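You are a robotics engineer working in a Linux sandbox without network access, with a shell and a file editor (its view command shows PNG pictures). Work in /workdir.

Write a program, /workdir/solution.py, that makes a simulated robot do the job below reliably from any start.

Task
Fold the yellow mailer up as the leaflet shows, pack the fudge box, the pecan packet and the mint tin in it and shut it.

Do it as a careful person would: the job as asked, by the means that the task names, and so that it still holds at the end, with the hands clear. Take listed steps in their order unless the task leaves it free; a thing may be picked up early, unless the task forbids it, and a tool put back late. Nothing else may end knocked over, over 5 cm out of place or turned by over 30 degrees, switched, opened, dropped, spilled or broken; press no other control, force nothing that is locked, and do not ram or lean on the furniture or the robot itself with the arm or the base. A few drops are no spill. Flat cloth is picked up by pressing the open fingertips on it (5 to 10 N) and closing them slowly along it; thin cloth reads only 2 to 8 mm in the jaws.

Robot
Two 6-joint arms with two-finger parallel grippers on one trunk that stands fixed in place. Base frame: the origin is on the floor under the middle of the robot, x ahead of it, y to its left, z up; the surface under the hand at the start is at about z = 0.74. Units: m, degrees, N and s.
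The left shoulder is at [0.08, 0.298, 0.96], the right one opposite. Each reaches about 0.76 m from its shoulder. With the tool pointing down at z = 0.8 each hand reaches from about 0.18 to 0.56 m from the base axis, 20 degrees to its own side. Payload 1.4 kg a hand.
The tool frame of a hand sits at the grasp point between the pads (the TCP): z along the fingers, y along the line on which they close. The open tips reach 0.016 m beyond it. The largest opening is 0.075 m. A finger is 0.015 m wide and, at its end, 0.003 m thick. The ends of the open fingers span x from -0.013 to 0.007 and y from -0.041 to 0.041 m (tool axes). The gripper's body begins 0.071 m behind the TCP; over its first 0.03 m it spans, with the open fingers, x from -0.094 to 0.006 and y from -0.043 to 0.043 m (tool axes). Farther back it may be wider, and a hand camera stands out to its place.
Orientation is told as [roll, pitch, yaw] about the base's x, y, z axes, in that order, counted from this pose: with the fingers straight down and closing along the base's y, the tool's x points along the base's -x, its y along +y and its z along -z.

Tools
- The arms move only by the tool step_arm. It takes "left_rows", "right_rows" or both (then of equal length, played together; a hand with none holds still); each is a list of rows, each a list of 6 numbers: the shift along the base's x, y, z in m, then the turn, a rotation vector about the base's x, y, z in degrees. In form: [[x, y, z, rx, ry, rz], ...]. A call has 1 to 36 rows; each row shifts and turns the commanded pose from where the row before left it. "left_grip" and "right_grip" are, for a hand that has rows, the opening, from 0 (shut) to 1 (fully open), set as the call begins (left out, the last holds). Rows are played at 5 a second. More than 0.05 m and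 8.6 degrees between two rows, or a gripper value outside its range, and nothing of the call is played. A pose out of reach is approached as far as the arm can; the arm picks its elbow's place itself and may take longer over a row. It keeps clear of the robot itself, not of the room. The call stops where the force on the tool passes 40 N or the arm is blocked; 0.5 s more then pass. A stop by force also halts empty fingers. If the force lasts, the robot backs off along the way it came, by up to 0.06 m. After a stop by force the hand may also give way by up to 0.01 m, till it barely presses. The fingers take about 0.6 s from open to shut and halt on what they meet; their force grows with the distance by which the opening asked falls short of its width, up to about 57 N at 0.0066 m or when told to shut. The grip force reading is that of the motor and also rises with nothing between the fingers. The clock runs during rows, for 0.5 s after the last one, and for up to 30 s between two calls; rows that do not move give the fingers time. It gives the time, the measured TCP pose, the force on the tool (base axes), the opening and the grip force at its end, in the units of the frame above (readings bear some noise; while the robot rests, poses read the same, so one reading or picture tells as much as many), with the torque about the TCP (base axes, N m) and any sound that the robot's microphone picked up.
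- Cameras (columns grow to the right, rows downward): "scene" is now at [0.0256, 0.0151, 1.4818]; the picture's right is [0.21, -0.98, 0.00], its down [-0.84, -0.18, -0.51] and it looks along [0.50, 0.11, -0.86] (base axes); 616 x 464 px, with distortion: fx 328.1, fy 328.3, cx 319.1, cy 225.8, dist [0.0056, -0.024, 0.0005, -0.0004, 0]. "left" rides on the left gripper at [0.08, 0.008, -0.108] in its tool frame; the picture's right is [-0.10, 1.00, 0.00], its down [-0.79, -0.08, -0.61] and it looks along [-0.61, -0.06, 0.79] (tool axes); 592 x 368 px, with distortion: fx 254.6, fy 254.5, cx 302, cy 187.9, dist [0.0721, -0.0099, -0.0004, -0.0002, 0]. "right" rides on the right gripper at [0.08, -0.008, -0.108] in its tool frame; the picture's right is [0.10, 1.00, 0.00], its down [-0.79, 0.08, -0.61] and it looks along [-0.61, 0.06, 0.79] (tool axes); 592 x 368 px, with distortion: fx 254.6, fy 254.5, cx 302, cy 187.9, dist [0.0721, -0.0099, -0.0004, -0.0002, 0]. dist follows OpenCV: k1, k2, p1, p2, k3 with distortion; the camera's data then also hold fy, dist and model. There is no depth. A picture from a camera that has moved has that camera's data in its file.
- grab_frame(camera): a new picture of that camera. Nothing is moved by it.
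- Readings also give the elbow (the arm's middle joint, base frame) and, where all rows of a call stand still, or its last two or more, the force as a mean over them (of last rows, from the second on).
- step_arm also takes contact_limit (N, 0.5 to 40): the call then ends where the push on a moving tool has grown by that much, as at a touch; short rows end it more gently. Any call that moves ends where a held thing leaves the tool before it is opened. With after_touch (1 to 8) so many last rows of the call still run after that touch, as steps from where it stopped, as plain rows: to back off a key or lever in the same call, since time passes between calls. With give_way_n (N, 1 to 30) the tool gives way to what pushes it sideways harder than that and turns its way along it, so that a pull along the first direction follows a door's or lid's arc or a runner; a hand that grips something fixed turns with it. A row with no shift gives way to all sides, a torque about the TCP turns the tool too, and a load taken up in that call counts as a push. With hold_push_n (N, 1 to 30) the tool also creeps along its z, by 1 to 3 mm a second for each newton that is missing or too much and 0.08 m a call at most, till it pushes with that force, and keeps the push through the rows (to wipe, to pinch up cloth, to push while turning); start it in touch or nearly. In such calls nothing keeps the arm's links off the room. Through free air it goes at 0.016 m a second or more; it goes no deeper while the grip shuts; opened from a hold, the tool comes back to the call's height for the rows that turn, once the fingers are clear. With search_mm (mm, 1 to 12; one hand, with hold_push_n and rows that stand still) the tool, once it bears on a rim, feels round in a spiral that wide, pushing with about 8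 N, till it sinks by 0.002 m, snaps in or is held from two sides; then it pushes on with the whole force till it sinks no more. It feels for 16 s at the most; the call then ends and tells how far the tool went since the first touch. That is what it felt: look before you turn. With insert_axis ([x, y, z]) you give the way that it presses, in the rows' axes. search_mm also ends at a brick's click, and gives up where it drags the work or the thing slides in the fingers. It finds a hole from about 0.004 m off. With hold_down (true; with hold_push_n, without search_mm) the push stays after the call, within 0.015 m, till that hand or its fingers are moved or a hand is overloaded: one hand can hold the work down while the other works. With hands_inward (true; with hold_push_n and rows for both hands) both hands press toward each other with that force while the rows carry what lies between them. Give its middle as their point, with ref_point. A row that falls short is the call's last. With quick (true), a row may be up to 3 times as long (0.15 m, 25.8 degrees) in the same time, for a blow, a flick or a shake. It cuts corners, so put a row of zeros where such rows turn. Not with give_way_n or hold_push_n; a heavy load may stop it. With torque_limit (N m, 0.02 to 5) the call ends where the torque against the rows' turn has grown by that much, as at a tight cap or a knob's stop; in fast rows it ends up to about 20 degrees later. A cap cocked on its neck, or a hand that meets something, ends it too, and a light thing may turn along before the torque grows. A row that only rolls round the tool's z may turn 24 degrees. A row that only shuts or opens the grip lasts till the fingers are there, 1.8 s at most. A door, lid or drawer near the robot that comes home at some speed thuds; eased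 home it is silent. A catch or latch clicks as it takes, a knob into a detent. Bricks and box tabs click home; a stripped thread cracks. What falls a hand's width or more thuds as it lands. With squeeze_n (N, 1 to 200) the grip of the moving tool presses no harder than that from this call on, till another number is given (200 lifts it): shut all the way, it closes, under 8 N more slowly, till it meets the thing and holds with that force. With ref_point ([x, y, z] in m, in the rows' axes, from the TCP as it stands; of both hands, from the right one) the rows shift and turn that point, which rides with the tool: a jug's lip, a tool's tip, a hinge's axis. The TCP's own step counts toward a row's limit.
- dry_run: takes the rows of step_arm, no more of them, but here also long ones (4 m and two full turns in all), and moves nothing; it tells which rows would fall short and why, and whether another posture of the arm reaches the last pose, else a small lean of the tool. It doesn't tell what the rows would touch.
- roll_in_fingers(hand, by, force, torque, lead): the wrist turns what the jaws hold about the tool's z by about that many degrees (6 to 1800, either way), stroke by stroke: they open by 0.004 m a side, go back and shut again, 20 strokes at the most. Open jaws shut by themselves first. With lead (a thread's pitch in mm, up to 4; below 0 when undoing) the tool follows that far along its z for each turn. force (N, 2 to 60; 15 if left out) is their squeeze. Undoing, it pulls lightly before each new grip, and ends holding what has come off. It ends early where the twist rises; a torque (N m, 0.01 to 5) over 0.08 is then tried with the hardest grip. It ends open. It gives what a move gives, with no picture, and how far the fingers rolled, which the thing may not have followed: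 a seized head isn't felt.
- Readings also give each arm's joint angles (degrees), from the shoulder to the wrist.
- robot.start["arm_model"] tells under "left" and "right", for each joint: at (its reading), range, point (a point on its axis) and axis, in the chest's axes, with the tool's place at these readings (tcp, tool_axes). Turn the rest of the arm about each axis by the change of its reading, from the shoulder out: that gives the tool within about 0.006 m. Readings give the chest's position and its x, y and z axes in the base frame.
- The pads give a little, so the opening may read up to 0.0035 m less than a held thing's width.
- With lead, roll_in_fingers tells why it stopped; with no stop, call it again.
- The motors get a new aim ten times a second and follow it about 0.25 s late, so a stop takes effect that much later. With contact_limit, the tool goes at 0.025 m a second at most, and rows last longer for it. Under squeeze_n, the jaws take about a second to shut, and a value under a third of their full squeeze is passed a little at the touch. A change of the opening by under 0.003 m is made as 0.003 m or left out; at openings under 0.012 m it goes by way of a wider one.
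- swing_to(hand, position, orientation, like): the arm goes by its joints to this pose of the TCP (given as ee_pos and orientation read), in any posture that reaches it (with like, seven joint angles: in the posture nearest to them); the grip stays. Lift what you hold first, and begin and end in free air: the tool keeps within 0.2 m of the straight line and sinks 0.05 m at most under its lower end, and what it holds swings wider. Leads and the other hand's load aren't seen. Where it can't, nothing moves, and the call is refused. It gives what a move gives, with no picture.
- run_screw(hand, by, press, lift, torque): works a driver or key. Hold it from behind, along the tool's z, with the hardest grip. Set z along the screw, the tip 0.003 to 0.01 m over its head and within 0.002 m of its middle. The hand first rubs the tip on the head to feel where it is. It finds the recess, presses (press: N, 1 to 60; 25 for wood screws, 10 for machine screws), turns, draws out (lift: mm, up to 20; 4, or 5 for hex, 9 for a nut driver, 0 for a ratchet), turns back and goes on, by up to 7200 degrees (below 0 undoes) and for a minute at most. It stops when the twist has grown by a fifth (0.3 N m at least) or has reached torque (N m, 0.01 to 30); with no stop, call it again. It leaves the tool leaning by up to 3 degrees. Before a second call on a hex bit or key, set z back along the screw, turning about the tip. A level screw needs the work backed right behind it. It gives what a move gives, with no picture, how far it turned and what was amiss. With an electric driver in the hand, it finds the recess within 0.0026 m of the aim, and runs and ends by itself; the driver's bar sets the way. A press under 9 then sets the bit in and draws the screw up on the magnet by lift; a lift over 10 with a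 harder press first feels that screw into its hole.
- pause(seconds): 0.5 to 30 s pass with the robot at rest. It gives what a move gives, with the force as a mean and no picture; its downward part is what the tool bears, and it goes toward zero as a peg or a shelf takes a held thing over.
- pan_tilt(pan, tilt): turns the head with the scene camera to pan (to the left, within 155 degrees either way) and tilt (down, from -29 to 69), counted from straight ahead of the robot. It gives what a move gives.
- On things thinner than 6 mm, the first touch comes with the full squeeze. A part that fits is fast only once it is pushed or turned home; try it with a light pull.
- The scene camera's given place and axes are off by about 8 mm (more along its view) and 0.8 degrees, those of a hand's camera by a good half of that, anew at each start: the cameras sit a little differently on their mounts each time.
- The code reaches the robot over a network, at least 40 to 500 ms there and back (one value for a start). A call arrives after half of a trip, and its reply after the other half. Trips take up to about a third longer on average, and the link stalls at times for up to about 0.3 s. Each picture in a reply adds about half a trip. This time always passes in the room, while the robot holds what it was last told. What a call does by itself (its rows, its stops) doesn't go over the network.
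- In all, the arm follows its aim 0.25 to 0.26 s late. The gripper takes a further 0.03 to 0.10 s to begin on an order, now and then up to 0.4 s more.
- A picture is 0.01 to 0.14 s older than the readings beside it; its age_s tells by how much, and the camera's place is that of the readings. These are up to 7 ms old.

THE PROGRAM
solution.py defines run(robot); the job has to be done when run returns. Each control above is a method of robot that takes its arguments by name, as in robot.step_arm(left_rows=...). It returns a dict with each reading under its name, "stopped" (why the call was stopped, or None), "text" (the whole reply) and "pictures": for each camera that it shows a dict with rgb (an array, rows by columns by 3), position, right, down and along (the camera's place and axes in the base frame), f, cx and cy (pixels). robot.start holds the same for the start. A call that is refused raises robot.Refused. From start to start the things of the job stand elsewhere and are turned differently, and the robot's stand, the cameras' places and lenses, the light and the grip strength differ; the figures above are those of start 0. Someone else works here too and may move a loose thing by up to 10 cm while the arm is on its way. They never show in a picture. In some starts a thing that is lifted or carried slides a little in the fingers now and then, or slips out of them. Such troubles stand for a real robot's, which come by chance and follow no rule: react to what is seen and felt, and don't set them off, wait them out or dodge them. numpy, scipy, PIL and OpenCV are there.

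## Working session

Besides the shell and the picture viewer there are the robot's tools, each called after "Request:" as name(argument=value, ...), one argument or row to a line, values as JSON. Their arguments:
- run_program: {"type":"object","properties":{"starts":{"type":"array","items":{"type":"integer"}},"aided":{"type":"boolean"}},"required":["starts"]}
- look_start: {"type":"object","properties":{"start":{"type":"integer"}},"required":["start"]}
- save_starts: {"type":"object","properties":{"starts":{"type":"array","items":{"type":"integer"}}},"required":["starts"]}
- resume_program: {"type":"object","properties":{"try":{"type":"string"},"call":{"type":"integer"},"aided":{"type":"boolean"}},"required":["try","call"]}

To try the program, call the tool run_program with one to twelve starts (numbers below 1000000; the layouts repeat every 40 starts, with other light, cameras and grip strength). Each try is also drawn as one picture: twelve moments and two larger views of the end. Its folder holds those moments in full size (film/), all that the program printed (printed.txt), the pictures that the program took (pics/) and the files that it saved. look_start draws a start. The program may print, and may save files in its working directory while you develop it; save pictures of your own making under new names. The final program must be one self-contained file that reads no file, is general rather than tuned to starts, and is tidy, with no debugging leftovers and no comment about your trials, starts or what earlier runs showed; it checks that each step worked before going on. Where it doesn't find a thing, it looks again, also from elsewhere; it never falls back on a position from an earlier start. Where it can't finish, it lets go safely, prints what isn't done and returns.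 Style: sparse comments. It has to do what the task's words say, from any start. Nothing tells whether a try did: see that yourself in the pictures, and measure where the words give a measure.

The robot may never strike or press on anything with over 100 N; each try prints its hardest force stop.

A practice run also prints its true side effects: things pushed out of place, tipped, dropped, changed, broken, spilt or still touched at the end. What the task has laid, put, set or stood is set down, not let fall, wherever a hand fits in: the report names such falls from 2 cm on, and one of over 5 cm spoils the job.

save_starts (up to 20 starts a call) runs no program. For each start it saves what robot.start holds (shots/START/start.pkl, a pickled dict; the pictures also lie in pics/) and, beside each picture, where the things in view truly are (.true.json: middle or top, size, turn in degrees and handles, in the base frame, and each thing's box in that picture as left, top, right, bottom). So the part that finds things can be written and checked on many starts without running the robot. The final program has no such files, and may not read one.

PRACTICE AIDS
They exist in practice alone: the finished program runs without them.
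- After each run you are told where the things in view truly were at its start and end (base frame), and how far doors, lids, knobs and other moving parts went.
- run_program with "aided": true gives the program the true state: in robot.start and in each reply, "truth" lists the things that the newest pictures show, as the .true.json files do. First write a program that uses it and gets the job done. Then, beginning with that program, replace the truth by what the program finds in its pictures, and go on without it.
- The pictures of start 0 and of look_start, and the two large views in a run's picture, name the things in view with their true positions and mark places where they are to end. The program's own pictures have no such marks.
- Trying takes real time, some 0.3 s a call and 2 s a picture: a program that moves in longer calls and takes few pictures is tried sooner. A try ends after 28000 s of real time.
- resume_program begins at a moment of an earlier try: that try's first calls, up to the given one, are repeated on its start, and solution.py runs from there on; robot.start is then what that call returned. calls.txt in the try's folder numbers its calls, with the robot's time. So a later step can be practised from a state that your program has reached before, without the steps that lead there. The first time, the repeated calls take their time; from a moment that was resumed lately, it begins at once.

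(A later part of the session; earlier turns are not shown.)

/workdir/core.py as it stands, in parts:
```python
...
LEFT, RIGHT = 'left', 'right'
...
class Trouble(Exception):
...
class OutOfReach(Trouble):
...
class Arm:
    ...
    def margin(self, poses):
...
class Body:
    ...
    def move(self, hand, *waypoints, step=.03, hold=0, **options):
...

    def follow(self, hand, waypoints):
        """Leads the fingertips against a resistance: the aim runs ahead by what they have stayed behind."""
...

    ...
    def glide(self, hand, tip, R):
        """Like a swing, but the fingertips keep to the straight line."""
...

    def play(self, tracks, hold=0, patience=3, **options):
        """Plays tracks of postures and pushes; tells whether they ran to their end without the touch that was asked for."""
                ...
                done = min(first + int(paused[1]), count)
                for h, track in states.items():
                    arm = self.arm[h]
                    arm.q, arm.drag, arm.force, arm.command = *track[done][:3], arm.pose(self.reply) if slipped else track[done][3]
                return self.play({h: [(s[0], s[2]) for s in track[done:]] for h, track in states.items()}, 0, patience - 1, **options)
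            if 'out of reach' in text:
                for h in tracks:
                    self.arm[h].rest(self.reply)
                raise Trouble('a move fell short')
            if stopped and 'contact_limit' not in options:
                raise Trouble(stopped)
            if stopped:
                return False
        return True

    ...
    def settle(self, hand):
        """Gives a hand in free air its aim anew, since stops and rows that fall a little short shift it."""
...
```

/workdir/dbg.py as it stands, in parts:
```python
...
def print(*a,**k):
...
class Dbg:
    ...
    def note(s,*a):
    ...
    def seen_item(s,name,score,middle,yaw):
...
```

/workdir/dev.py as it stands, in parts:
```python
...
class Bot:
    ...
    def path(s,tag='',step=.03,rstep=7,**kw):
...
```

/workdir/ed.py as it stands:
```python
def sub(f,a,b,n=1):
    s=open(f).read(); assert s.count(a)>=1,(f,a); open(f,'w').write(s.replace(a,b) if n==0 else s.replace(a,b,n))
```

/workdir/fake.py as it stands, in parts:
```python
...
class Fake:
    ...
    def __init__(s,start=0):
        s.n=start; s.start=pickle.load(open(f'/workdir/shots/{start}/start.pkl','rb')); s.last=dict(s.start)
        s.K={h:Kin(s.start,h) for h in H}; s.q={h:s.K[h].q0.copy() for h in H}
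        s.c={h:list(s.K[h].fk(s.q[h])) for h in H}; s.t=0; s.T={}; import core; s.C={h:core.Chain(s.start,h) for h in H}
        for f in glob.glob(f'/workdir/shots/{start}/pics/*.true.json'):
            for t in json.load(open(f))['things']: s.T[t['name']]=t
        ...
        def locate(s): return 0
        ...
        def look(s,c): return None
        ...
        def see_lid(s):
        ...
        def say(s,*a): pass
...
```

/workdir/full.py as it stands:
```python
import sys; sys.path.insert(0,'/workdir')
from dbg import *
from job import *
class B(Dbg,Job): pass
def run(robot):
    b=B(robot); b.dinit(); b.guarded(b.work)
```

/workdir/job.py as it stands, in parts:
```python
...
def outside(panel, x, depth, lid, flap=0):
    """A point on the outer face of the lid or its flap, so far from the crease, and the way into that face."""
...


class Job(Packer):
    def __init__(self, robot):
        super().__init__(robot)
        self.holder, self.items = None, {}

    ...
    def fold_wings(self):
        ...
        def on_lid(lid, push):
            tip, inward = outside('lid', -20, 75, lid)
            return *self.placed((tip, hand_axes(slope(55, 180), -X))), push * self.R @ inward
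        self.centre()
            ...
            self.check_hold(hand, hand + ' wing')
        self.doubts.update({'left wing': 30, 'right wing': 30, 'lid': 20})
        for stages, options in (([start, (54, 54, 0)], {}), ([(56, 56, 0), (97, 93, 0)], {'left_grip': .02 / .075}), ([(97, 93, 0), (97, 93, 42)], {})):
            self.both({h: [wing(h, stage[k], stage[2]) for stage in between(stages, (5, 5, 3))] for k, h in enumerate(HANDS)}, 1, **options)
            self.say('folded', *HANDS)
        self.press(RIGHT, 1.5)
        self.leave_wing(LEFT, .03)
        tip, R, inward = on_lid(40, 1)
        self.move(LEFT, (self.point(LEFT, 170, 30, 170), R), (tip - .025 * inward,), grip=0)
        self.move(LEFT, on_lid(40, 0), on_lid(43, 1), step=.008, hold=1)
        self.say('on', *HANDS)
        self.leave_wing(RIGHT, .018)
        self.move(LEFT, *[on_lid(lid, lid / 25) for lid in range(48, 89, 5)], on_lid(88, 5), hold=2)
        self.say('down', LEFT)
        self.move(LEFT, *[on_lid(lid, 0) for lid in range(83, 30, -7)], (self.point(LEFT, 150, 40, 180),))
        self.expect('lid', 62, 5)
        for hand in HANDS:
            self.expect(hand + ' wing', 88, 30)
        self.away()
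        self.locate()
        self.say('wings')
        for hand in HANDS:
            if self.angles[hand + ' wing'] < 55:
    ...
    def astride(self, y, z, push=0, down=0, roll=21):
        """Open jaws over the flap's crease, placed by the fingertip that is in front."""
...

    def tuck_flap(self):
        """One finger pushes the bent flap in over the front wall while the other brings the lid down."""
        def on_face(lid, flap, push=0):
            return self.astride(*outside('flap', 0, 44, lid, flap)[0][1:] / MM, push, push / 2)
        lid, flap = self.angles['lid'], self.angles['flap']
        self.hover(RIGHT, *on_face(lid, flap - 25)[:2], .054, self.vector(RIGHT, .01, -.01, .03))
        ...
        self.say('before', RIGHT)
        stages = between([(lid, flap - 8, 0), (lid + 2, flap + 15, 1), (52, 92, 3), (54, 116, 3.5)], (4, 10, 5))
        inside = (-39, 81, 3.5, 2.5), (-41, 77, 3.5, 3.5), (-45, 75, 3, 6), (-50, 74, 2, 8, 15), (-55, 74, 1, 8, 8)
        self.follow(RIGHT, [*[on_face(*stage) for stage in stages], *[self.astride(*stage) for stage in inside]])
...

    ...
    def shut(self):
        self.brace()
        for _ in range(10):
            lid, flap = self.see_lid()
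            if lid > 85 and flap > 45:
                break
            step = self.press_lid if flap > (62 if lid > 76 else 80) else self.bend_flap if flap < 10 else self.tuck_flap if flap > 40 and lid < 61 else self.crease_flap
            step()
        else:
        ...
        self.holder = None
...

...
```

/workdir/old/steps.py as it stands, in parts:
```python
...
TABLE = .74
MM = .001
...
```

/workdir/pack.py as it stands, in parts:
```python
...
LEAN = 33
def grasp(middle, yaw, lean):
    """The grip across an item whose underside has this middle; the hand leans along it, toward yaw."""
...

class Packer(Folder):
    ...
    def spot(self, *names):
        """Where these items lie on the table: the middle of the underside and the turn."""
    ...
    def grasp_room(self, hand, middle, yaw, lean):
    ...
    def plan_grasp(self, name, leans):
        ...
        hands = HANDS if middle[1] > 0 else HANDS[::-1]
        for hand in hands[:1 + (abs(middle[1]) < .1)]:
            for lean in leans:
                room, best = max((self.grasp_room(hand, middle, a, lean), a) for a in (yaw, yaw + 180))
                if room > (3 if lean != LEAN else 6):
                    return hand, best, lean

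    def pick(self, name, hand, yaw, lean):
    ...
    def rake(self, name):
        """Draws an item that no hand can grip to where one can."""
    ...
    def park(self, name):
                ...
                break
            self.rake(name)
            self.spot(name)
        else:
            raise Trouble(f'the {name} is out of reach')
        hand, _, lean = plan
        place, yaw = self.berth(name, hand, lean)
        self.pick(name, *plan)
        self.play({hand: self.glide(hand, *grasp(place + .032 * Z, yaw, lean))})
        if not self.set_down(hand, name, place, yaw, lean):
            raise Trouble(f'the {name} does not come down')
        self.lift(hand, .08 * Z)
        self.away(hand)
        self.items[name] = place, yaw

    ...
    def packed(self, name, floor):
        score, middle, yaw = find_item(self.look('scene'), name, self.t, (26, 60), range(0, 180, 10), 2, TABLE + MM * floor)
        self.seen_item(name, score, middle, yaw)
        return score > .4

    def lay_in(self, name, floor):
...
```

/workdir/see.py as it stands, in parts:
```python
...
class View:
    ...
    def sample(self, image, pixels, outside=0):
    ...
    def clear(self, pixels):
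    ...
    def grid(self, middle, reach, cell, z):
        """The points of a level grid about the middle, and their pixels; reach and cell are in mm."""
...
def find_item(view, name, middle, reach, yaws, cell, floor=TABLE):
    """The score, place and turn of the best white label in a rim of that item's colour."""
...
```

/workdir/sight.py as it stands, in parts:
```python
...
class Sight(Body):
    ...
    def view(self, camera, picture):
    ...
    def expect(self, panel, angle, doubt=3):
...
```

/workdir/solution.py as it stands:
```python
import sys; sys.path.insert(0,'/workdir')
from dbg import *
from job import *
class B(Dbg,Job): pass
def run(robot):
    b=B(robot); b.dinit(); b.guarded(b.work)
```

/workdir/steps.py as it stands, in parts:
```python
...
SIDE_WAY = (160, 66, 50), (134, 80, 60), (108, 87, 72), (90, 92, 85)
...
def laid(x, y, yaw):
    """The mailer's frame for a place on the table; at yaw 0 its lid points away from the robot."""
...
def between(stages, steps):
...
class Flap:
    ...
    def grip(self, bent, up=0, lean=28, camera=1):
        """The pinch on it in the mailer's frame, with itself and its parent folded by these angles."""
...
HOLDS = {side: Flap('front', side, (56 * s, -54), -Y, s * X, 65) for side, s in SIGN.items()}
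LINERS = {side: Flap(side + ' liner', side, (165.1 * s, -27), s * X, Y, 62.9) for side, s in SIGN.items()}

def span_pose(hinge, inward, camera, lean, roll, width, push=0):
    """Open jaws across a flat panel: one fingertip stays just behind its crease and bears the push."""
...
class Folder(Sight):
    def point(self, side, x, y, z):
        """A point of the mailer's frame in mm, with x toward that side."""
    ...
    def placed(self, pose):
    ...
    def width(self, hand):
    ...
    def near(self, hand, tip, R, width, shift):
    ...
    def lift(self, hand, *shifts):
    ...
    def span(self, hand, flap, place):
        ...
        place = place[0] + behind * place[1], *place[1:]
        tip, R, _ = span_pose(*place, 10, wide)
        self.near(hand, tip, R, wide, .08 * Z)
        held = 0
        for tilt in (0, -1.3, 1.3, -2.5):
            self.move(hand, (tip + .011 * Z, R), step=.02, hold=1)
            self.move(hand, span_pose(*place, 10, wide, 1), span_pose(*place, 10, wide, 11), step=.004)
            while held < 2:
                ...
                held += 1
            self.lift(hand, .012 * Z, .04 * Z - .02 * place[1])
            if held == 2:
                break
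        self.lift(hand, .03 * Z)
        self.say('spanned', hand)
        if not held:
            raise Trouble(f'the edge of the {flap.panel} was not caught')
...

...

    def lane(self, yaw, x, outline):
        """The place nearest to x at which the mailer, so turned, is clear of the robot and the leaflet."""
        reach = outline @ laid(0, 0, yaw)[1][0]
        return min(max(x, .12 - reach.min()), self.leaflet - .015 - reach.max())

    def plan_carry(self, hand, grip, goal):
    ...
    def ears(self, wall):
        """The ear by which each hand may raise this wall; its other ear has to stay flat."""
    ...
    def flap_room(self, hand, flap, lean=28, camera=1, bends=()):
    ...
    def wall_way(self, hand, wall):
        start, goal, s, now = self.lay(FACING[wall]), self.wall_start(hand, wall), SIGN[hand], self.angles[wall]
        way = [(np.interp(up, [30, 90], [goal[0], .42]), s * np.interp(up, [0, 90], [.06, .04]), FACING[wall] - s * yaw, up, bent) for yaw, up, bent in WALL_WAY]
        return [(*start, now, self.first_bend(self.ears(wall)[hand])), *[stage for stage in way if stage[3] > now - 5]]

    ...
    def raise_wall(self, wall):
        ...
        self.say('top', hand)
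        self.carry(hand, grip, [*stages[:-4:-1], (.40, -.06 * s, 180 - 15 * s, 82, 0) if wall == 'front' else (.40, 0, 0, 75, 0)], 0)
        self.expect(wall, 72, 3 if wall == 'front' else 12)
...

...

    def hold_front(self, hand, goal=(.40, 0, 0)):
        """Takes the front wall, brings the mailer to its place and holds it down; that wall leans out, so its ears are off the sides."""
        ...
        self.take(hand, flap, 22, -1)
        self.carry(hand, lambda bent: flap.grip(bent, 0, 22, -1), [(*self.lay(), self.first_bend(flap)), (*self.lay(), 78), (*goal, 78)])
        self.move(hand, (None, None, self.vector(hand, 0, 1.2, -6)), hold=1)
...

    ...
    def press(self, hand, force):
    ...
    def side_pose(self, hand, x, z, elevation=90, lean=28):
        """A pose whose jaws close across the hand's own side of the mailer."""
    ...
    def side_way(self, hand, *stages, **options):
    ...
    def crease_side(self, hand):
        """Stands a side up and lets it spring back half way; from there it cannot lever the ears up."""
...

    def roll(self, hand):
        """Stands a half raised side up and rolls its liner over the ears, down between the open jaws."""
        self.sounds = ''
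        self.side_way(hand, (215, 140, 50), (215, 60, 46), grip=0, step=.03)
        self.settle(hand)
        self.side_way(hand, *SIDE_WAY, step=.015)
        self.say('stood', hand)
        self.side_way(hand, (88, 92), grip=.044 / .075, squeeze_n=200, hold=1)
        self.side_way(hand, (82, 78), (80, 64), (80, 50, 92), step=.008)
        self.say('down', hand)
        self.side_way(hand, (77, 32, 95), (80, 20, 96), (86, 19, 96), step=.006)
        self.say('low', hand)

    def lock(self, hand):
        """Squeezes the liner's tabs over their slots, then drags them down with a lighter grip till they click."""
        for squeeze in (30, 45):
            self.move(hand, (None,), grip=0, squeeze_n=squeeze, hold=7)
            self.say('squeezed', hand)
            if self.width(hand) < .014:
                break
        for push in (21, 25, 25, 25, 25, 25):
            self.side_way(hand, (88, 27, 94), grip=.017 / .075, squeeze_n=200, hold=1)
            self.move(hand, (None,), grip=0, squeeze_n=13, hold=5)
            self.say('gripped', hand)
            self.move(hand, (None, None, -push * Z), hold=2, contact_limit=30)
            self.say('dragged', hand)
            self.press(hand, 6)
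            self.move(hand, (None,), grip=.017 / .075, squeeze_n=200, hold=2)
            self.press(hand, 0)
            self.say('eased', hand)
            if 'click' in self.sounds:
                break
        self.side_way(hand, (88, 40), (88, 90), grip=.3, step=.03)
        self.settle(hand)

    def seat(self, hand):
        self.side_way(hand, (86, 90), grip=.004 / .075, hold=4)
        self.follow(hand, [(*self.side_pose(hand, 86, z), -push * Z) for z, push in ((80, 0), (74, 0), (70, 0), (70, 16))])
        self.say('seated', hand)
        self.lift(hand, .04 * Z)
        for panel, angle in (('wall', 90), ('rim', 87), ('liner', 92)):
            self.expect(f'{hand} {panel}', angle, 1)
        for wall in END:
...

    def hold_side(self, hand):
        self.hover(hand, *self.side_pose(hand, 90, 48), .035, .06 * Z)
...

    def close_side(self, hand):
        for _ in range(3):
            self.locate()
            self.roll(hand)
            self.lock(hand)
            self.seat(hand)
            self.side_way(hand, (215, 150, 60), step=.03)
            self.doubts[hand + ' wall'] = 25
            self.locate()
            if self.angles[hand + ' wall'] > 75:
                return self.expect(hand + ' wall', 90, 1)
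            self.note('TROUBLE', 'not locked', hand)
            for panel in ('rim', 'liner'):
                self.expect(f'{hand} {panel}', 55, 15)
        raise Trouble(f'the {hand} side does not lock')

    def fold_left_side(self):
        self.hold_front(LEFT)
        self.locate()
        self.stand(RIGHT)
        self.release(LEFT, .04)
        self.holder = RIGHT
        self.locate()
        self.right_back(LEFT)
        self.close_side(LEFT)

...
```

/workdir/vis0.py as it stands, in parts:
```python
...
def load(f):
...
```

```bash
cd /workdir && cat > tmp/e1.py <<'E'
import sys; sys.path.insert(0,'/workdir')
from ed import sub
# F
sub('pack.py',"""        score, middle, yaw = find_item(self.look('scene'), name, self.t, (26, 60), range(0, 180, 10), 2, TABLE + MM * floor)
        self.seen_item(name, score, middle, yaw)
        return score > .4
""","""        view = self.look('scene')
        score, middle, yaw = find_item(view, name, self.t, (26, 60), range(0, 180, 10), 2, TABLE + MM * floor)
        self.seen_item(name, score, middle, yaw)
        centre = view.grid(self.point(LEFT, 0, 8, 0), 15, 3, TABLE + MM * (floor + ITEMS[name][2]))[1]
        return score > .35 and (view.sample(view.share, centre) < .42).mean() > .25
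""")
# G
sub('pack.py',"""        for hand in hands[:1 + (abs(middle[1]) < .1)]:
            for lean in leans:
                room, best = max((self.grasp_room(hand, middle, a, lean), a) for a in (yaw, yaw + 180))
                if room > (3 if lean != LEAN else 6):
                    return hand, best, lean
""","""        for need in (10, 8 if LEAN in leans else 3):
            for hand in hands[:1 + (abs(middle[1]) < .1)]:
                for lean in leans:
                    room, best = max((self.grasp_room(hand, middle, a, lean), a) for a in (yaw, yaw + 180))
                    if room > need and (name, lean) not in self.shunned:
                        return hand, best, lean
""")
sub('pack.py',"""        self.pick(name, *plan)
        self.play({hand: self.glide(hand, *grasp(place + .032 * Z, yaw, lean))})
""","""        try:
            self.pick(name, *plan)
        except OutOfReach:
            self.shunned.add((name, lean))
            raise
        self.play({hand: self.glide(hand, *grasp(place + .032 * Z, yaw, lean))})
""")
sub('pack.py',"""            self.rake(name)
            self.spot(name)
""","""            self.rake(name)
            self.shunned.clear()
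            self.spot(name)
""")
sub('core.py',"raise Trouble('a move fell short')","raise OutOfReach('a move fell short')")
sub('job.py',"self.holder, self.items = None, {}","self.holder, self.items, self.shunned = None, {}, set()")
# E
sub('steps.py',"(165.1 * s, -27)","(167 * s, -27)")
sub('steps.py',"""        tip, R, _ = span_pose(*place, 10, wide)
        self.near(hand, tip, R, wide, .08 * Z)
        held = 0
        for tilt in (0, -1.3, 1.3, -2.5):
            self.move(hand, (tip + .011 * Z, R), step=.02, hold=1)
""","""        self.near(hand, *span_pose(*place, 10, wide)[:2], wide, .08 * Z)
        held = 0
        for tilt in (0, -1.3, 1.3, -1.3, -2.5, 0):
            tip, R, _ = span_pose(*place, 10, wide)
            self.move(hand, (tip + .011 * Z, R), step=.02, hold=1)
""")
sub('steps.py',"""            self.lift(hand, .012 * Z, .04 * Z - .02 * place[1])
            if held == 2:
                break
""","""            self.lift(hand, .012 * Z, .04 * Z - .02 * place[1])
            if held == 2:
                break
            if width < length - .009:
                place = place[0] - .003 * place[1], *place[1:]
""")
# D
sub('steps.py',"""    def lane(self, yaw, x, outline):
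        \"\"\"The place nearest to x at which the mailer, so turned, is clear of the robot and the leaflet.\"\"\"
        reach = outline @ laid(0, 0, yaw)[1][0]
        return min(max(x, .12 - reach.min()), self.leaflet - .015 - reach.max())
""","""    def inland(self, x):
        return max(x, self.edge + .09)

    def lane(self, yaw, x, outline):
        \"\"\"The place nearest to x at which the mailer, so turned, is clear of the robot, the table's edge and the leaflet.\"\"\"
        reach = outline @ laid(0, 0, yaw)[1][0]
        return min(max(self.inland(x), .12 - reach.min()), self.leaflet - .015 - reach.max())
""")
sub('steps.py',"[goal[0], .42])","[goal[0], self.inland(.42)])")
sub('steps.py',"(.40, -.06 * s, 180 - 15 * s, 82, 0) if wall == 'front' else (.40, 0, 0, 75, 0)]","(self.inland(.4), -.06 * s, 180 - 15 * s, 82, 0) if wall == 'front' else (self.inland(.4), 0, 0, 75, 0)]")
sub('steps.py',"def hold_front(self, hand, goal=(.40, 0, 0)):","def hold_front(self, hand):")
sub('steps.py',"(*goal, 78)])","(self.inland(.4), 0, 0, 78)])")
# C
sub('steps.py',"""        self.side_way(hand, (215, 140, 50), (215, 60, 46), grip=0, step=.03)
        self.settle(hand)
        self.side_way(hand, *SIDE_WAY, step=.015)
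""","""        self.side_way(hand, (225, 140, 50), (238, 40, 44), grip=0, step=.03)
        self.settle(hand)
        self.side_way(hand, (232, 32, 43), (185, 34, 44), (172, 52, 47), *SIDE_WAY, step=.015)
""")
sub('steps.py',"""        for push in (21, 25, 25, 25, 25, 25):
            self.side_way(hand, (88, 27, 94), grip=.017 / .075, squeeze_n=200, hold=1)
            self.move(hand, (None,), grip=0, squeeze_n=13, hold=5)
            self.say('gripped', hand)
            self.move(hand, (None, None, -push * Z), hold=2, contact_limit=30)
""","""        light = .0083
        for push in (21, *[25] * 8) if self.width(hand) > .007 else ():
            self.side_way(hand, (88, 27, 94), grip=.017 / .075, squeeze_n=200, hold=1)
            self.move(hand, (None,), grip=light / .075, hold=4)
            self.say('gripped', hand)
            light += np.clip(self.reply[hand + '_gripper_force'] - 12, -8, 8) / 9000
            self.move(hand, (None, None, -push * Z), hold=2, contact_limit=30)
""")
# B
sub('job.py',"""        def on_face(lid, flap, push=0):
            return self.astride(*outside('flap', 0, 44, lid, flap)[0][1:] / MM, push, push / 2)
""","""        def on_face(lid, flap, push=0, depth=44):
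            return self.astride(*outside('flap', 0, depth, lid, flap)[0][1:] / MM, push, push / 2)
""")
sub('job.py',"""between([(lid, flap - 8, 0), (lid + 2, flap + 15, 1), (52, 92, 3), (54, 116, 3.5)], (4, 10, 5))
        inside = (-39, 81, 3.5, 2.5),""","""between([(lid, flap - 8, 0, 44), (lid + 2, flap + 15, 1, 43), (50, 92, 3, 38), (51, 116, 3.5, 36)], (4, 10, 5, 5))
        inside = (-37, 88, 3.5, 2), (-39, 81, 3.5, 2.5),""")
sub('job.py',"""        for _ in range(10):
            lid, flap = self.see_lid()
            if lid > 85 and flap > 45:
                break
""","""        step = None
        for _ in range(12):
            lid, flap = self.see_lid()
            if step == self.press_lid and lid > 82 and flap > 45:
                break
""")
# A
sub('job.py',"""            tip, inward = outside('lid', -20, 75, lid)
""","""            tip, inward = outside('flap', -20, 22, lid)
""")
sub('job.py',"""        self.move(LEFT, (self.point(LEFT, 170, 30, 170), R), (tip - .025 * inward,), grip=0)""","""        self.move(LEFT, (self.point(LEFT, 170, 0, 200), R), (tip - .025 * inward,), grip=0)""")
sub('job.py',"""*[on_lid(lid, lid / 25) for lid in range(48, 89, 5)], on_lid(88, 5), hold=2)""","""*[on_lid(lid, lid / 50) for lid in range(48, 89, 5)], on_lid(88, 2.5), hold=2)""")
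sub('job.py',"""(self.point(LEFT, 150, 40, 180),))""","""(self.point(LEFT, 150, 0, 200),))""")
E
python3 tmp/e1.py && cat fake.py | head -70
```

```text
import pickle,numpy as np,json,glob
from dev import *
class Fake:
    fake=True
    class Refused(Exception): pass
    def __init__(s,start=0):
        s.n=start; s.start=pickle.load(open(f'/workdir/shots/{start}/start.pkl','rb')); s.last=dict(s.start)
        s.K={h:Kin(s.start,h) for h in H}; s.q={h:s.K[h].q0.copy() for h in H}
        s.c={h:list(s.K[h].fk(s.q[h])) for h in H}; s.t=0; s.T={}; import core; s.C={h:core.Chain(s.start,h) for h in H}
        for f in glob.glob(f'/workdir/shots/{start}/pics/*.true.json'):
            for t in json.load(open(f))['things']: s.T[t['name']]=t
    def rep(s):
        r=dict(s.last); r['stopped']=None; r['text']='click'; r['time']=s.t
        for h in H:
            p,R=s.K[h].fk(s.q[h]); r[h+'_ee_pos']=list(p); r[h+'_orientation']=list(R2ori(R))
            a=np.zeros(7); a[J]=np.degrees(s.q[h]); r[h+'_joint angles']=list(a)
        s.last=r; return r
    def step_arm(s,**k):
        for h in H:
            if h+'_grip' in k:
                assert 0<=k[h+'_grip']<=1
                s.last[h+'_grip_width']=max(.005,.075*k[h+'_grip']); s.last[h+'_gripper_force']=5
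            for row in k.get(h+'_rows',[]):
                s.c[h]=[s.c[h][0]+row[:3],Rot.from_rotvec(row[3:],degrees=True).as_matrix()@s.c[h][1]]
                s.q[h]=s.C[h].solve(s.c[h][0]+s.c[h][1]@TIP,s.c[h][1],s.q[h])[0]
        s.t+=.5+.2*max(len(k.get(h+'_rows',[])) for h in H)
        return s.rep()
    def grab_frame(s,camera): return dict(pictures={camera:s.start['pictures'][camera]},text='')
    def swing_to(s,**k): s.t+=.9; return s.rep()
    def pause(s,seconds): s.t+=seconds; return s.rep()
    def pan_tilt(s,**k): return s.rep()
def blind(start,quiet=True):
    """The whole job with perfect, made-up perception: finds reach and code errors."""
    import job,pack,sight,dbg,io,contextlib,os
    from core import np,turn,Z
    f=Fake(start); os.chdir('/workdir/tmp')
    class B(dbg.Dbg,job.Job):
        def survey(s):
            s.away(); m=f.T['yellow mailer']; s.t,s.R=np.array([*m['centre'][:2],.74]),turn(Z,m['yaw'])
            x=FOOT[start]; s.foot=np.array([[x,-.1,.74],[x,.28,.74]]); s.leaflet=x-.02; s.edge=x-.46
            s.items={n:(np.array([*f.T[n]['centre'][:2],.74]),f.T[n]['yaw']) for n in pack.ITEMS if n in f.T}
        def locate(s): return 0
        def glance(s): return sight.Shape.__new__(type('S',(sight.Shape,),dict(t=s.t,yaw=s.yaw()))),1
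        def look(s,c): return None
        def spot(s,*n): pass
        def check_load(s,*a): pass
        def see_lid(s):
            tip,R=s.vantage('right',s.point('right',40,-20,70),s.vector('right',*sight.slope(70,0)),s.vector('right',1,0,0),.14); c=s.point('right',135,-130,170); s.play({'right':s.glide('right',c,R)}); s.move('right',(tip,),(c,)); s.lids=getattr(s,'lids',0)+1; s.angles['lid'],s.angles['flap']=[(70,20),(40,52),(68,100),(90,90)][s.lids-1]; return s.angles['lid'],s.angles['flap']
        def say(s,*a): pass
        def packed(s,n,f): return n in s.__dict__.setdefault('laid',set()) or s.laid.add(n)
        def rake(s,n):
            super().rake(n); m,y=s.items[n]; w=(np.array([.42,np.sign(m[1])*.3,.74])-m); s.items[n]=m+w*min(1,.09/np.linalg.norm(w)),y; s.digest.append('rake '+n)
        def park(s,n): super().park(n); s.digest.append(f'park {n[:4]} {s.items[n][0][:2].round(2)}')
        def lead(s,w): super().lead(w); s.digest.append('lead')
    pack.find_item=lambda v,n,m,r,yaws,*a:(2,m,np.mean(yaws))
    b=B(f); b.dinit(); o=io.StringIO()
    with contextlib.redirect_stdout(o): b.guarded(b.work)
    if not quiet: print('\n'.join(l for l in o.getvalue().split('\n') if 'click' not in l))
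    print(start,f'{f.t:.0f}s',b.n,'; '.join(x[:130] for x in b.digest if 'END' not in x))
FOOT=dict(enumerate([.72,.72,.7,.75,.69,.72,.73,.78,.7,.72,.74,.62,.76,.76,.7,.74,.72,.68,.68,.68,.7,.76,.7,.75,.74,.81,.76,.72,.74,.68,.66,.7,.64,.66,.69,.79,.68,.72,.7,.62]))
if __name__=='__main__':
    import sys
    a=[int(x) for x in sys.argv[1:]] or range(40)
    for n in a: blind(n,len(a)>1)
```

```bash
cd /workdir && (python3 fake.py $(seq 0 19) > tmp/f1.txt 2>&1 & python3 fake.py $(seq 20 39) > tmp/f2.txt 2>&1; wait); cat tmp/f1.txt tmp/f2.txt | cut -c1-220
```

```text
0 754s 406 park mint [ 0.44 -0.38]; park peca [0.52 0.42]; lead; lead; lead; lead; park fudg [0.32 0.4 ]
1 713s 382 park mint [ 0.34 -0.42]; park peca [0.34 0.38]; lead; lead; lead
2 715s 388 park mint [ 0.36 -0.38]; park peca [0.44 0.38]; lead; lead; park fudg [0.32 0.34]
3 715s 383 park peca [0.51 0.44]; lead; lead; lead
4 690s 373 park mint [ 0.33 -0.38]; park peca [0.39 0.38]; lead; lead
5 739s 392 park fudg [0.32 0.38]; park peca [0.52 0.36]; lead; lead; lead; lead
6 731s 391 park fudg [0.41 0.38]; park peca [0.55 0.34]; lead; lead; lead; lead
7 708s 387 park fudg [0.38 0.38]; park mint [ 0.48 -0.42]; park peca [0.54 0.36]; lead; lead
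8 690s 372 park mint [ 0.32 -0.38]; park peca [0.52 0.36]; lead; lead
9 677s 361 park mint [ 0.32 -0.38]; lead; lead
10 757s 403 park peca [0.52 0.38]; park mint [ 0.46 -0.38]; lead; lead; lead; rake fudge box; park fudg [0.52 0.26]
11 716s 386 park fudg [0.32 0.38]; park peca [0.24 0.46]; lead; lead; park mint [ 0.3  -0.42]
12 723s 395 park fudg [0.38 0.38]; park peca [0.52 0.36]; park mint [ 0.42 -0.38]; lead; lead; lead
13 715s 382 park fudg [0.5  0.36]; lead; lead; lead
14 736s 392 park peca [0.52 0.36]; park fudg [0.32 0.38]; lead; lead; lead; lead
15 743s 395 park mint [ 0.4  -0.38]; lead; lead; lead; lead; rake pecan packet; park peca [0.5 0.3]
16 709s 377 park mint [ 0.5  -0.36]; lead; lead; lead; lead
17 672s 365 park mint [ 0.34 -0.38]; park fudg [0.28 0.46]; lead
18 705s 376 park mint [ 0.4  -0.38]; lead; lead; lead; lead
19 683s 367 park peca [0.3 0.4]; lead; lead; lead
20 668s 358 park mint [ 0.38 -0.38]; lead; lead
21 722s 383 park mint [ 0.52 -0.36]; lead; lead; lead
22 670s 360 park mint [ 0.32 -0.38]; lead; lead
23 762s 412 park mint [ 0.41 -0.38]; park peca [0.55 0.34]; lead; lead; lead; park fudg [0.35 0.36]
24 768s 411 rake pecan packet; park peca [0.52 0.4 ]; park mint [ 0.42 -0.38]; park fudg [0.4  0.38]; lead; lead; lead; lead
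25 229s 110 rake mint tin; park mint [ 0.53 -0.36]; rake pecan packet; rake pecan packet; park peca [0.47 0.38]; lead; lead; [106] 226s TROUBLE raise_wall no flap of the mailer is within reach lead>lead | ; [107] 227s TR
26 714s 382 park mint [ 0.52 -0.36]; lead; lead; lead
27 723s 395 park fudg [0.38 0.38]; park peca [0.54 0.36]; park mint [ 0.32 -0.38]; lead; lead; lead
28 685s 368 park mint [ 0.54 -0.36]; lead; lead; lead
29 745s 405 park peca [0.36 0.38]; park fudg [0.52 0.36]; park mint [ 0.52 -0.36]; lead; lead; lead; lead
30 749s 405 park fudg [0.5  0.36]; park peca [0.32 0.38]; park mint [ 0.34 -0.44]; lead; lead; lead; lead
31 677s 360 park peca [0.52 0.36]; lead; lead
32 694s 372 park peca [0.38 0.38]; park mint [ 0.32 -0.44]; lead; lead
33 745s 404 park peca [0.52 0.36]; park mint [ 0.34 -0.38]; park fudg [0.32 0.38]; lead; lead; lead; lead
34 705s 386 park peca [0.55 0.34]; park fudg [0.33 0.38]; park mint [ 0.39 -0.38]; lead; lead
35 761s 405 park mint [ 0.55 -0.34]; park fudg [0.39 0.44]; park peca [0.53 0.4 ]; lead; lead; lead; lead
36 691s 374 park peca [0.32 0.42]; park fudg [0.42 0.38]; lead; lead
37 718s 388 park fudg [0.32 0.38]; park peca [0.5  0.36]; park mint [ 0.32 -0.38]; lead; lead
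38 708s 387 park peca [0.5  0.36]; park fudg [0.32 0.38]; lead; lead; park mint [ 0.3 -0.4]
39 729s 392 park mint [ 0.32 -0.38]; rake pecan packet; park peca [0.38 0.38]; park fudg [0.28 0.42]; lead; lead
```

```bash
cd /workdir && python3 fake.py 25 | cut -c1-200 | grep -v "item\|^ " | head -30; python3 - <<'E'
import json,glob
for n in (25,35,7,12,13):
    T={}
    for f in glob.glob(f'/workdir/shots/{n}/pics/*.true.json'):
        for t in json.load(open(f))['things']: T[t['name']]=t
    print(n,T['yellow mailer']['centre'],T['yellow mailer']['yaw'])
E
```

```text
[1] 0s STEP survey
[2] 2s STEP clear_table
[45] 92s STEP raise_wall front
[45] 92s lead [18.   1.1] [ 0.44  0.05 59.5 ] left left front ear 0 -1
[70] 143s lead [ 3.   10.57] [  0.44   0.02 145.  ] right front -18 1
[106] 226s STEP raise_wall back
[106] 226s TROUBLE raise_wall no flap of the mailer is within reach lead>lead
[107] 227s STEP raise_wall back
[107] 227s TROUBLE raise_wall no flap of the mailer is within reach lead>lead
[108] 227s STEP raise_wall back
[108] 227s TROUBLE raise_wall no flap of the mailer is within reach lead>lead
[109] 228s STEP raise_wall back
[109] 228s TROUBLE raise_wall no flap of the mailer is within reach lead>lead
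[110] 229s STEP raise_wall back
[110] 229s TROUBLE raise_wall no flap of the mailer is within reach lead>lead
Traceback (most recent call last):
core.Trouble: no flap of the mailer is within reach
[110] 229s END 04:53:16 04:53:23
DIGEST
lead
[106] 226s TROUBLE raise_wall no flap of the mailer is within reach lead>lead | 
[107] 227s TROUBLE raise_wall no flap of the mailer is within reach lead>lead | 
[108] 227s TROUBLE raise_wall no flap of the mailer is within reach lead>lead | 
[109] 228s TROUBLE raise_wall no flap of the mailer is within reach lead>lead | 
[110] 229s TROUBLE raise_wall no flap of the mailer is within reach lead>lead | 
[110] FAILED Trouble('no flap of the mailer is within reach')
[110] 229s END 04:53:16 04:53:23 | 

25 229s 110 rake mint tin; park mint [ 0.53 -0.36]; rake pecan packet; rake pecan packet; park peca [0.47 0.38]; lead; lead; [106] 226s TROUBLE raise_wall no flap of the mailer is within reach lead>le
25 [0.452, -0.044, 0.741] -116.0
35 [0.41, 0.08, 0.741] -88.0
7 [0.437, -0.131, 0.741] -41.0
12 [0.456, -0.019, 0.741] 115.0
13 [0.433, -0.024, 0.741] -77.0
```

```bash
cd /workdir && cat > tmp/endp.py <<'E'
import sys; sys.path.insert(0,'/workdir')
from fake import *
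from job import *
f=Fake(25); j=Job(f); j.edge=.35; j.leaflet=.79
j.angles.update(front=72)
for hand in ('right',):
  s=SIGN[hand]; ear=j.ears('front')[hand] if 0 else EARS[OTHER[hand],'front']
  for x in (.42,.44):
    for y in (-.1,-.06,0,.06):
        o=f'{x} {y}: '
        for a in (-15,0,15,30,45,60):
            j.t,j.R=laid(x,y*s,180-a*s)
            m=j.arm[hand].margin([j.placed(ear.grip(0,82))])
            best=max(j.flap_room(h,fl,lean,cam,(70,85)) for fl in FRONTS for h in HANDS for lean in (0,-18,18) for cam in (1,-1))
            o+=f'{a}: {m:.0f}/{best:.0f}   '
        print(o)
E
python3 tmp/endp.py
```

```text
0.42 -0.1: -15: -1/-1   0: 12/-1   15: 26/6   30: 29/22   45: 14/36   60: -14/48   
0.42 -0.06: -15: -1/-1   0: 22/-1   15: 26/6   30: 32/24   45: 11/38   60: -13/50   
0.42 0: -15: -1/0   0: 26/-1   15: 29/0   30: 33/24   45: 12/40   60: -4/52   
0.42 0.06: -15: 11/6   0: 27/-1   15: 34/-1   30: 35/22   45: 20/39   60: 6/52   
0.44 -0.1: -15: -1/-1   0: 13/-1   15: 26/5   30: 29/18   45: 22/33   60: -6/46   
0.44 -0.06: -15: -1/-1   0: 23/-1   15: 26/-1   30: 33/19   45: 19/35   60: -5/48   
0.44 0: -15: -1/-1   0: 26/-1   15: 29/-1   30: 38/19   45: 20/36   60: 3/50   
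0.44 0.06: -15: -1/-1   0: 27/-1   15: 34/-1   30: 40/13   45: 25/36   60: 14/49   
```

```bash
cd /workdir && python3 - <<'E'
from ed import sub
sub('steps.py',"(self.inland(.4), -.06 * s, 180 - 15 * s, 82, 0)","(self.inland(.4), -.05 * s, 180 - 28 * s, 82, 0)")
E
(python3 fake.py $(seq 0 19) > tmp/f1.txt 2>&1 & python3 fake.py $(seq 20 39) > tmp/f2.txt 2>&1; wait); cat tmp/f1.txt tmp/f2.txt | sed -e 's/park [a-z]* \[[^]]*\]/P/g' -e 's/lead/L/g' -e 's/; / /g' | cut -c1-120 | paste - -; cp full.py solution.py
```

```text
0 754s 406 P P L L L L P	1 714s 382 P P L L L
2 714s 387 P P L L P	3 713s 382 P L L L
4 689s 372 P P L L	5 738s 392 P P L L L L
6 731s 391 P P L L L L	7 708s 387 P P P L L
8 689s 371 P P L L	9 676s 360 P L L
10 756s 402 P P L L L rake fudge box P	11 718s 386 P P L L P
12 723s 395 P P P L L L	13 715s 382 P L L L
14 736s 392 P P L L L L	15 743s 395 P L L L L rake pecan packet P
16 708s 377 P L L L L	17 670s 364 P P L
18 705s 376 P L L L L	19 684s 367 P L L L
20 667s 357 P L L	21 722s 383 P L L L
22 669s 359 P L L	23 761s 411 P P L L L P
24 767s 411 rake pecan packet P P P L L L L	25 826s 431 rake mint tin P rake pecan packet rake pecan packet P L L L rake fudge box P
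26 715s 382 P L L L	27 723s 395 P P P L L L
28 684s 367 P L L L	29 745s 405 P P P L L L L
30 749s 405 P P P L L L L	31 676s 359 P L L
32 693s 372 P P L L	33 745s 404 P P P L L L L
34 704s 385 P P P L L	35 760s 404 P P P L L L L
36 690s 373 P P L L	37 717s 387 P P P L L
38 707s 386 P P L L P	39 730s 392 P rake pecan packet P P L L
```

```bash
cd /workdir && python3 - <<'E'
import re
s=open('steps.py').read()
a=s.index("    def roll(self, hand):"); b=s.index("    def seat(self, hand):")
s=s[:a]+'''    def roll(self, hand):
        """Stands a half raised side up and rolls its liner over the ears, down between the open jaws."""
        bent = self.angles[hand + ' liner'] > 50
        self.side_way(hand, (225, 140, 50), (238, 40 + 20 * bent, 44), grip=.85 * bent, step=.03)
        self.settle(hand)
        if bent:
            self.side_way(hand, (165, 54, 50), (110, 59, 50), (93, 68, 50), (74, 75, 52), (68, 74, 70), step=.01, hold=1)
            self.say('stood', hand)
            self.side_way(hand, (74, 66, 82), (80, 50, 92), grip=.044 / .075, step=.004)
        else:
            self.side_way(hand, (232, 32, 43), (185, 34, 44), (172, 52, 47), *SIDE_WAY, step=.015)
            self.say('stood', hand)
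            self.side_way(hand, (88, 92), grip=.044 / .075, squeeze_n=200, hold=1)
            self.side_way(hand, (82, 78), (80, 64), (80, 50, 92), step=.008)
        self.say('down', hand)
        self.side_way(hand, (77, 32, 95), (80, 20, 96), (86, 19, 96), step=.006)
        self.say('low', hand)
        for squeeze in (30, 45):
            self.move(hand, (None,), grip=0, squeeze_n=squeeze, hold=7)
            self.say('squeezed', hand)
            if self.width(hand) < .014:
                break
        return self.width(hand) > .007

    def lock(self, hand):
        """Drags the liner down in a light grip till its tabs click into their slots."""
        light = .0083
        for push in (21, *[25] * self.drags):
            self.side_way(hand, (88, 27, 94), grip=.017 / .075, squeeze_n=200, hold=1)
            self.move(hand, (None,), grip=light / .075, hold=4)
            self.say('gripped', hand)
            light += np.clip(self.reply[hand + '_gripper_force'] - 12, -8, 8) / 9000
            self.move(hand, (None, None, -push * Z), hold=2, contact_limit=30)
            self.say('dragged', hand)
            self.press(hand, 6)
            self.move(hand, (None,), grip=.017 / .075, hold=2)
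            self.press(hand, 0)
            self.say('eased', hand)
            if 'click' in self.sounds:
                break
        self.expect(hand + ' rim', 33)
        self.expect(hand + ' liner', 72)

'''+s[b:]
a=s.index("    def seat(self, hand):"); b=s.index("    def hold_side(self, hand):")
s=s[:a]+'''    def seat(self, hand):
        self.side_way(hand, (86, 90), grip=.004 / .075, hold=4)
        self.follow(hand, [(*self.side_pose(hand, 86, z), -push * Z) for z, push in ((80, 0), (74, 0), (70, 0), (70, 16))])
        self.say('seated', hand)
        self.lift(hand, .04 * Z)

'''+s[b:]
a=s.index("    def close_side(self, hand):"); b=s.index("    def fold_left_side(self):")
s=s[:a]+'''    def close_side(self, hand):
        wall = hand + ' wall'
        for _ in range(4):
            self.locate()
            if self.angles[wall] < 25:
                self.crease_side(hand)
            self.sounds = ''
            if self.roll(hand):
                self.lock(hand)
            self.side_way(hand, (88, 40), (88, 90), grip=.3, squeeze_n=200, step=.03)
            self.settle(hand)
            if 'click' in self.sounds:
                self.seat(hand)
                for panel, angle in ((wall, 90), (hand + ' rim', 87), (hand + ' liner', 92), ('front', 90), ('back', 90)):
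                    self.expect(panel, angle, 2)
            self.side_way(hand, (120, 140, 80), (215, 150, 60), step=.03)
            self.doubts[wall] = 25
            self.locate()
            if self.angles[wall] > 75:
                return self.expect(wall, 90, 1)
            self.note('TROUBLE', 'not locked', hand)
        raise Trouble(f'the {hand} side does not lock')

'''+s[b:]
s=s.replace("*[25] * self.drags","*[25] * 8")
open('steps.py','w').write(s)
E
grep -n "self.expect(hand + ' liner', 24)" steps.py; python3 fake.py 3 5
```

```text
424:        self.expect(hand + ' liner', 24)
3 983s 549 park peca [0.51 0.44]; lead; lead; lead; [223] 439s TROUBLE not locked left | ; [233] 456s TROUBLE not locked left | ; [243] 474s TROUBLE not locked left | ; [253] 491s TROUBLE not locked left | ; [253] 491s TROUBLE fold_left_side the left side does not lock close_side | ; [297] 562s TROUBLE not locked left | ; [307] 579s TROUBLE not locked left | ; [317] 597s TROUBLE not locked left | ; [327] 614s TROUBLE not locked left | ; [327] 614s TROUBLE fold_left_side the left side does not lock close_side | ; [371] 685s TROUBLE not locked left | ; [381] 702s TROUBLE not locked left | ; [391] 720s TROUBLE not locked left | ; [401] 737s TROUBLE not locked left | ; [401] 737s TROUBLE fold_left_side the left side does not lock close_side | ; [445] 808s TROUBLE not locked left | ; [455] 825s TROUBLE not locked left | ; [465] 843s TROUBLE not locked left | ; [475] 860s TROUBLE not locked left | ; [475] 860s TROUBLE fold_left_side the left side does not lock close_side | ; [519] 931s TROUBLE not locked left | ; [529] 948s TROUBLE not locked left | ; [539] 966s TROUBLE not locked left | ; [549] 983s TROUBLE not locked left | ; [549] 983s TROUBLE fold_left_side the left side does not lock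 close_side | ; [549] FAILED Trouble('the left side does not lock')
5 1007s 559 park fudg [0.32 0.38]; park peca [0.52 0.36]; lead; lead; lead; lead; [233] 463s TROUBLE not locked left | ; [243] 480s TROUBLE not locked left | ; [253] 498s TROUBLE not locked left | ; [263] 515s TROUBLE not locked left | ; [263] 515s TROUBLE fold_left_side the left side does not lock close_side | ; [307] 586s TROUBLE not locked left | ; [317] 603s TROUBLE not locked left | ; [327] 621s TROUBLE not locked left | ; [337] 638s TROUBLE not locked left | ; [337] 638s TROUBLE fold_left_side the left side does not lock close_side | ; [381] 709s TROUBLE not locked left | ; [391] 726s TROUBLE not locked left | ; [401] 744s TROUBLE not locked left | ; [411] 761s TROUBLE not locked left | ; [411] 761s TROUBLE fold_left_side the left side does not lock close_side | ; [455] 832s TROUBLE not locked left | ; [465] 849s TROUBLE not locked left | ; [475] 867s TROUBLE not locked left | ; [485] 884s TROUBLE not locked left | ; [485] 884s TROUBLE fold_left_side the left side does not lock close_side | ; [529] 955s TROUBLE not locked left | ; [539] 972s TROUBLE not locked left | ; [549] 990s TROUBLE not locked left | ; [559] 1007s TROUBLE not locked left | ; [559] 1007s TROUBLE fold_left_side the left side does not lock close_side | ; [559] FAILED Trouble('the left side does not lock')
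```

```bash
cd /workdir && python3 - <<'E'
from ed import sub
sub('steps.py',"""                for panel, angle in ((wall, 90), (hand + ' rim', 87), (hand + ' liner', 92), ('front', 90), ('back', 90)):
                    self.expect(panel, angle, 2)
            self.side_way(hand, (120, 140, 80), (215, 150, 60), step=.03)
            self.doubts[wall] = 25
            self.locate()
            if self.angles[wall] > 75:
                return self.expect(wall, 90, 1)
""","""            self.side_way(hand, (120, 140, 80), (215, 150, 60), step=.03)
            self.expect(wall, 90 if 'click' in self.sounds else 45, 25)
            self.locate()
            if self.angles[wall] > 75:
                for panel, angle in ((wall, 90), (hand + ' rim', 87), (hand + ' liner', 92), ('front', 90), ('back', 90)):
                    self.expect(panel, angle, 2)
                return
""")
sub('fake.py',"max(.005,","max(.009,")
E
python3 fake.py 3 5 | cut -c1-200
```

```text
3 2668s 1610 park peca [0.51 0.44]; lead; lead; lead; [277] 522s TROUBLE not locked left | ; [340] 624s TROUBLE not locked left | ; [403] 726s TROUBLE not locked left | ; [466] 828s TROUBLE not locked
5 2692s 1620 park fudg [0.32 0.38]; park peca [0.52 0.36]; lead; lead; lead; lead; [287] 546s TROUBLE not locked left | ; [350] 648s TROUBLE not locked left | ; [413] 750s TROUBLE not locked left | ; 
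```

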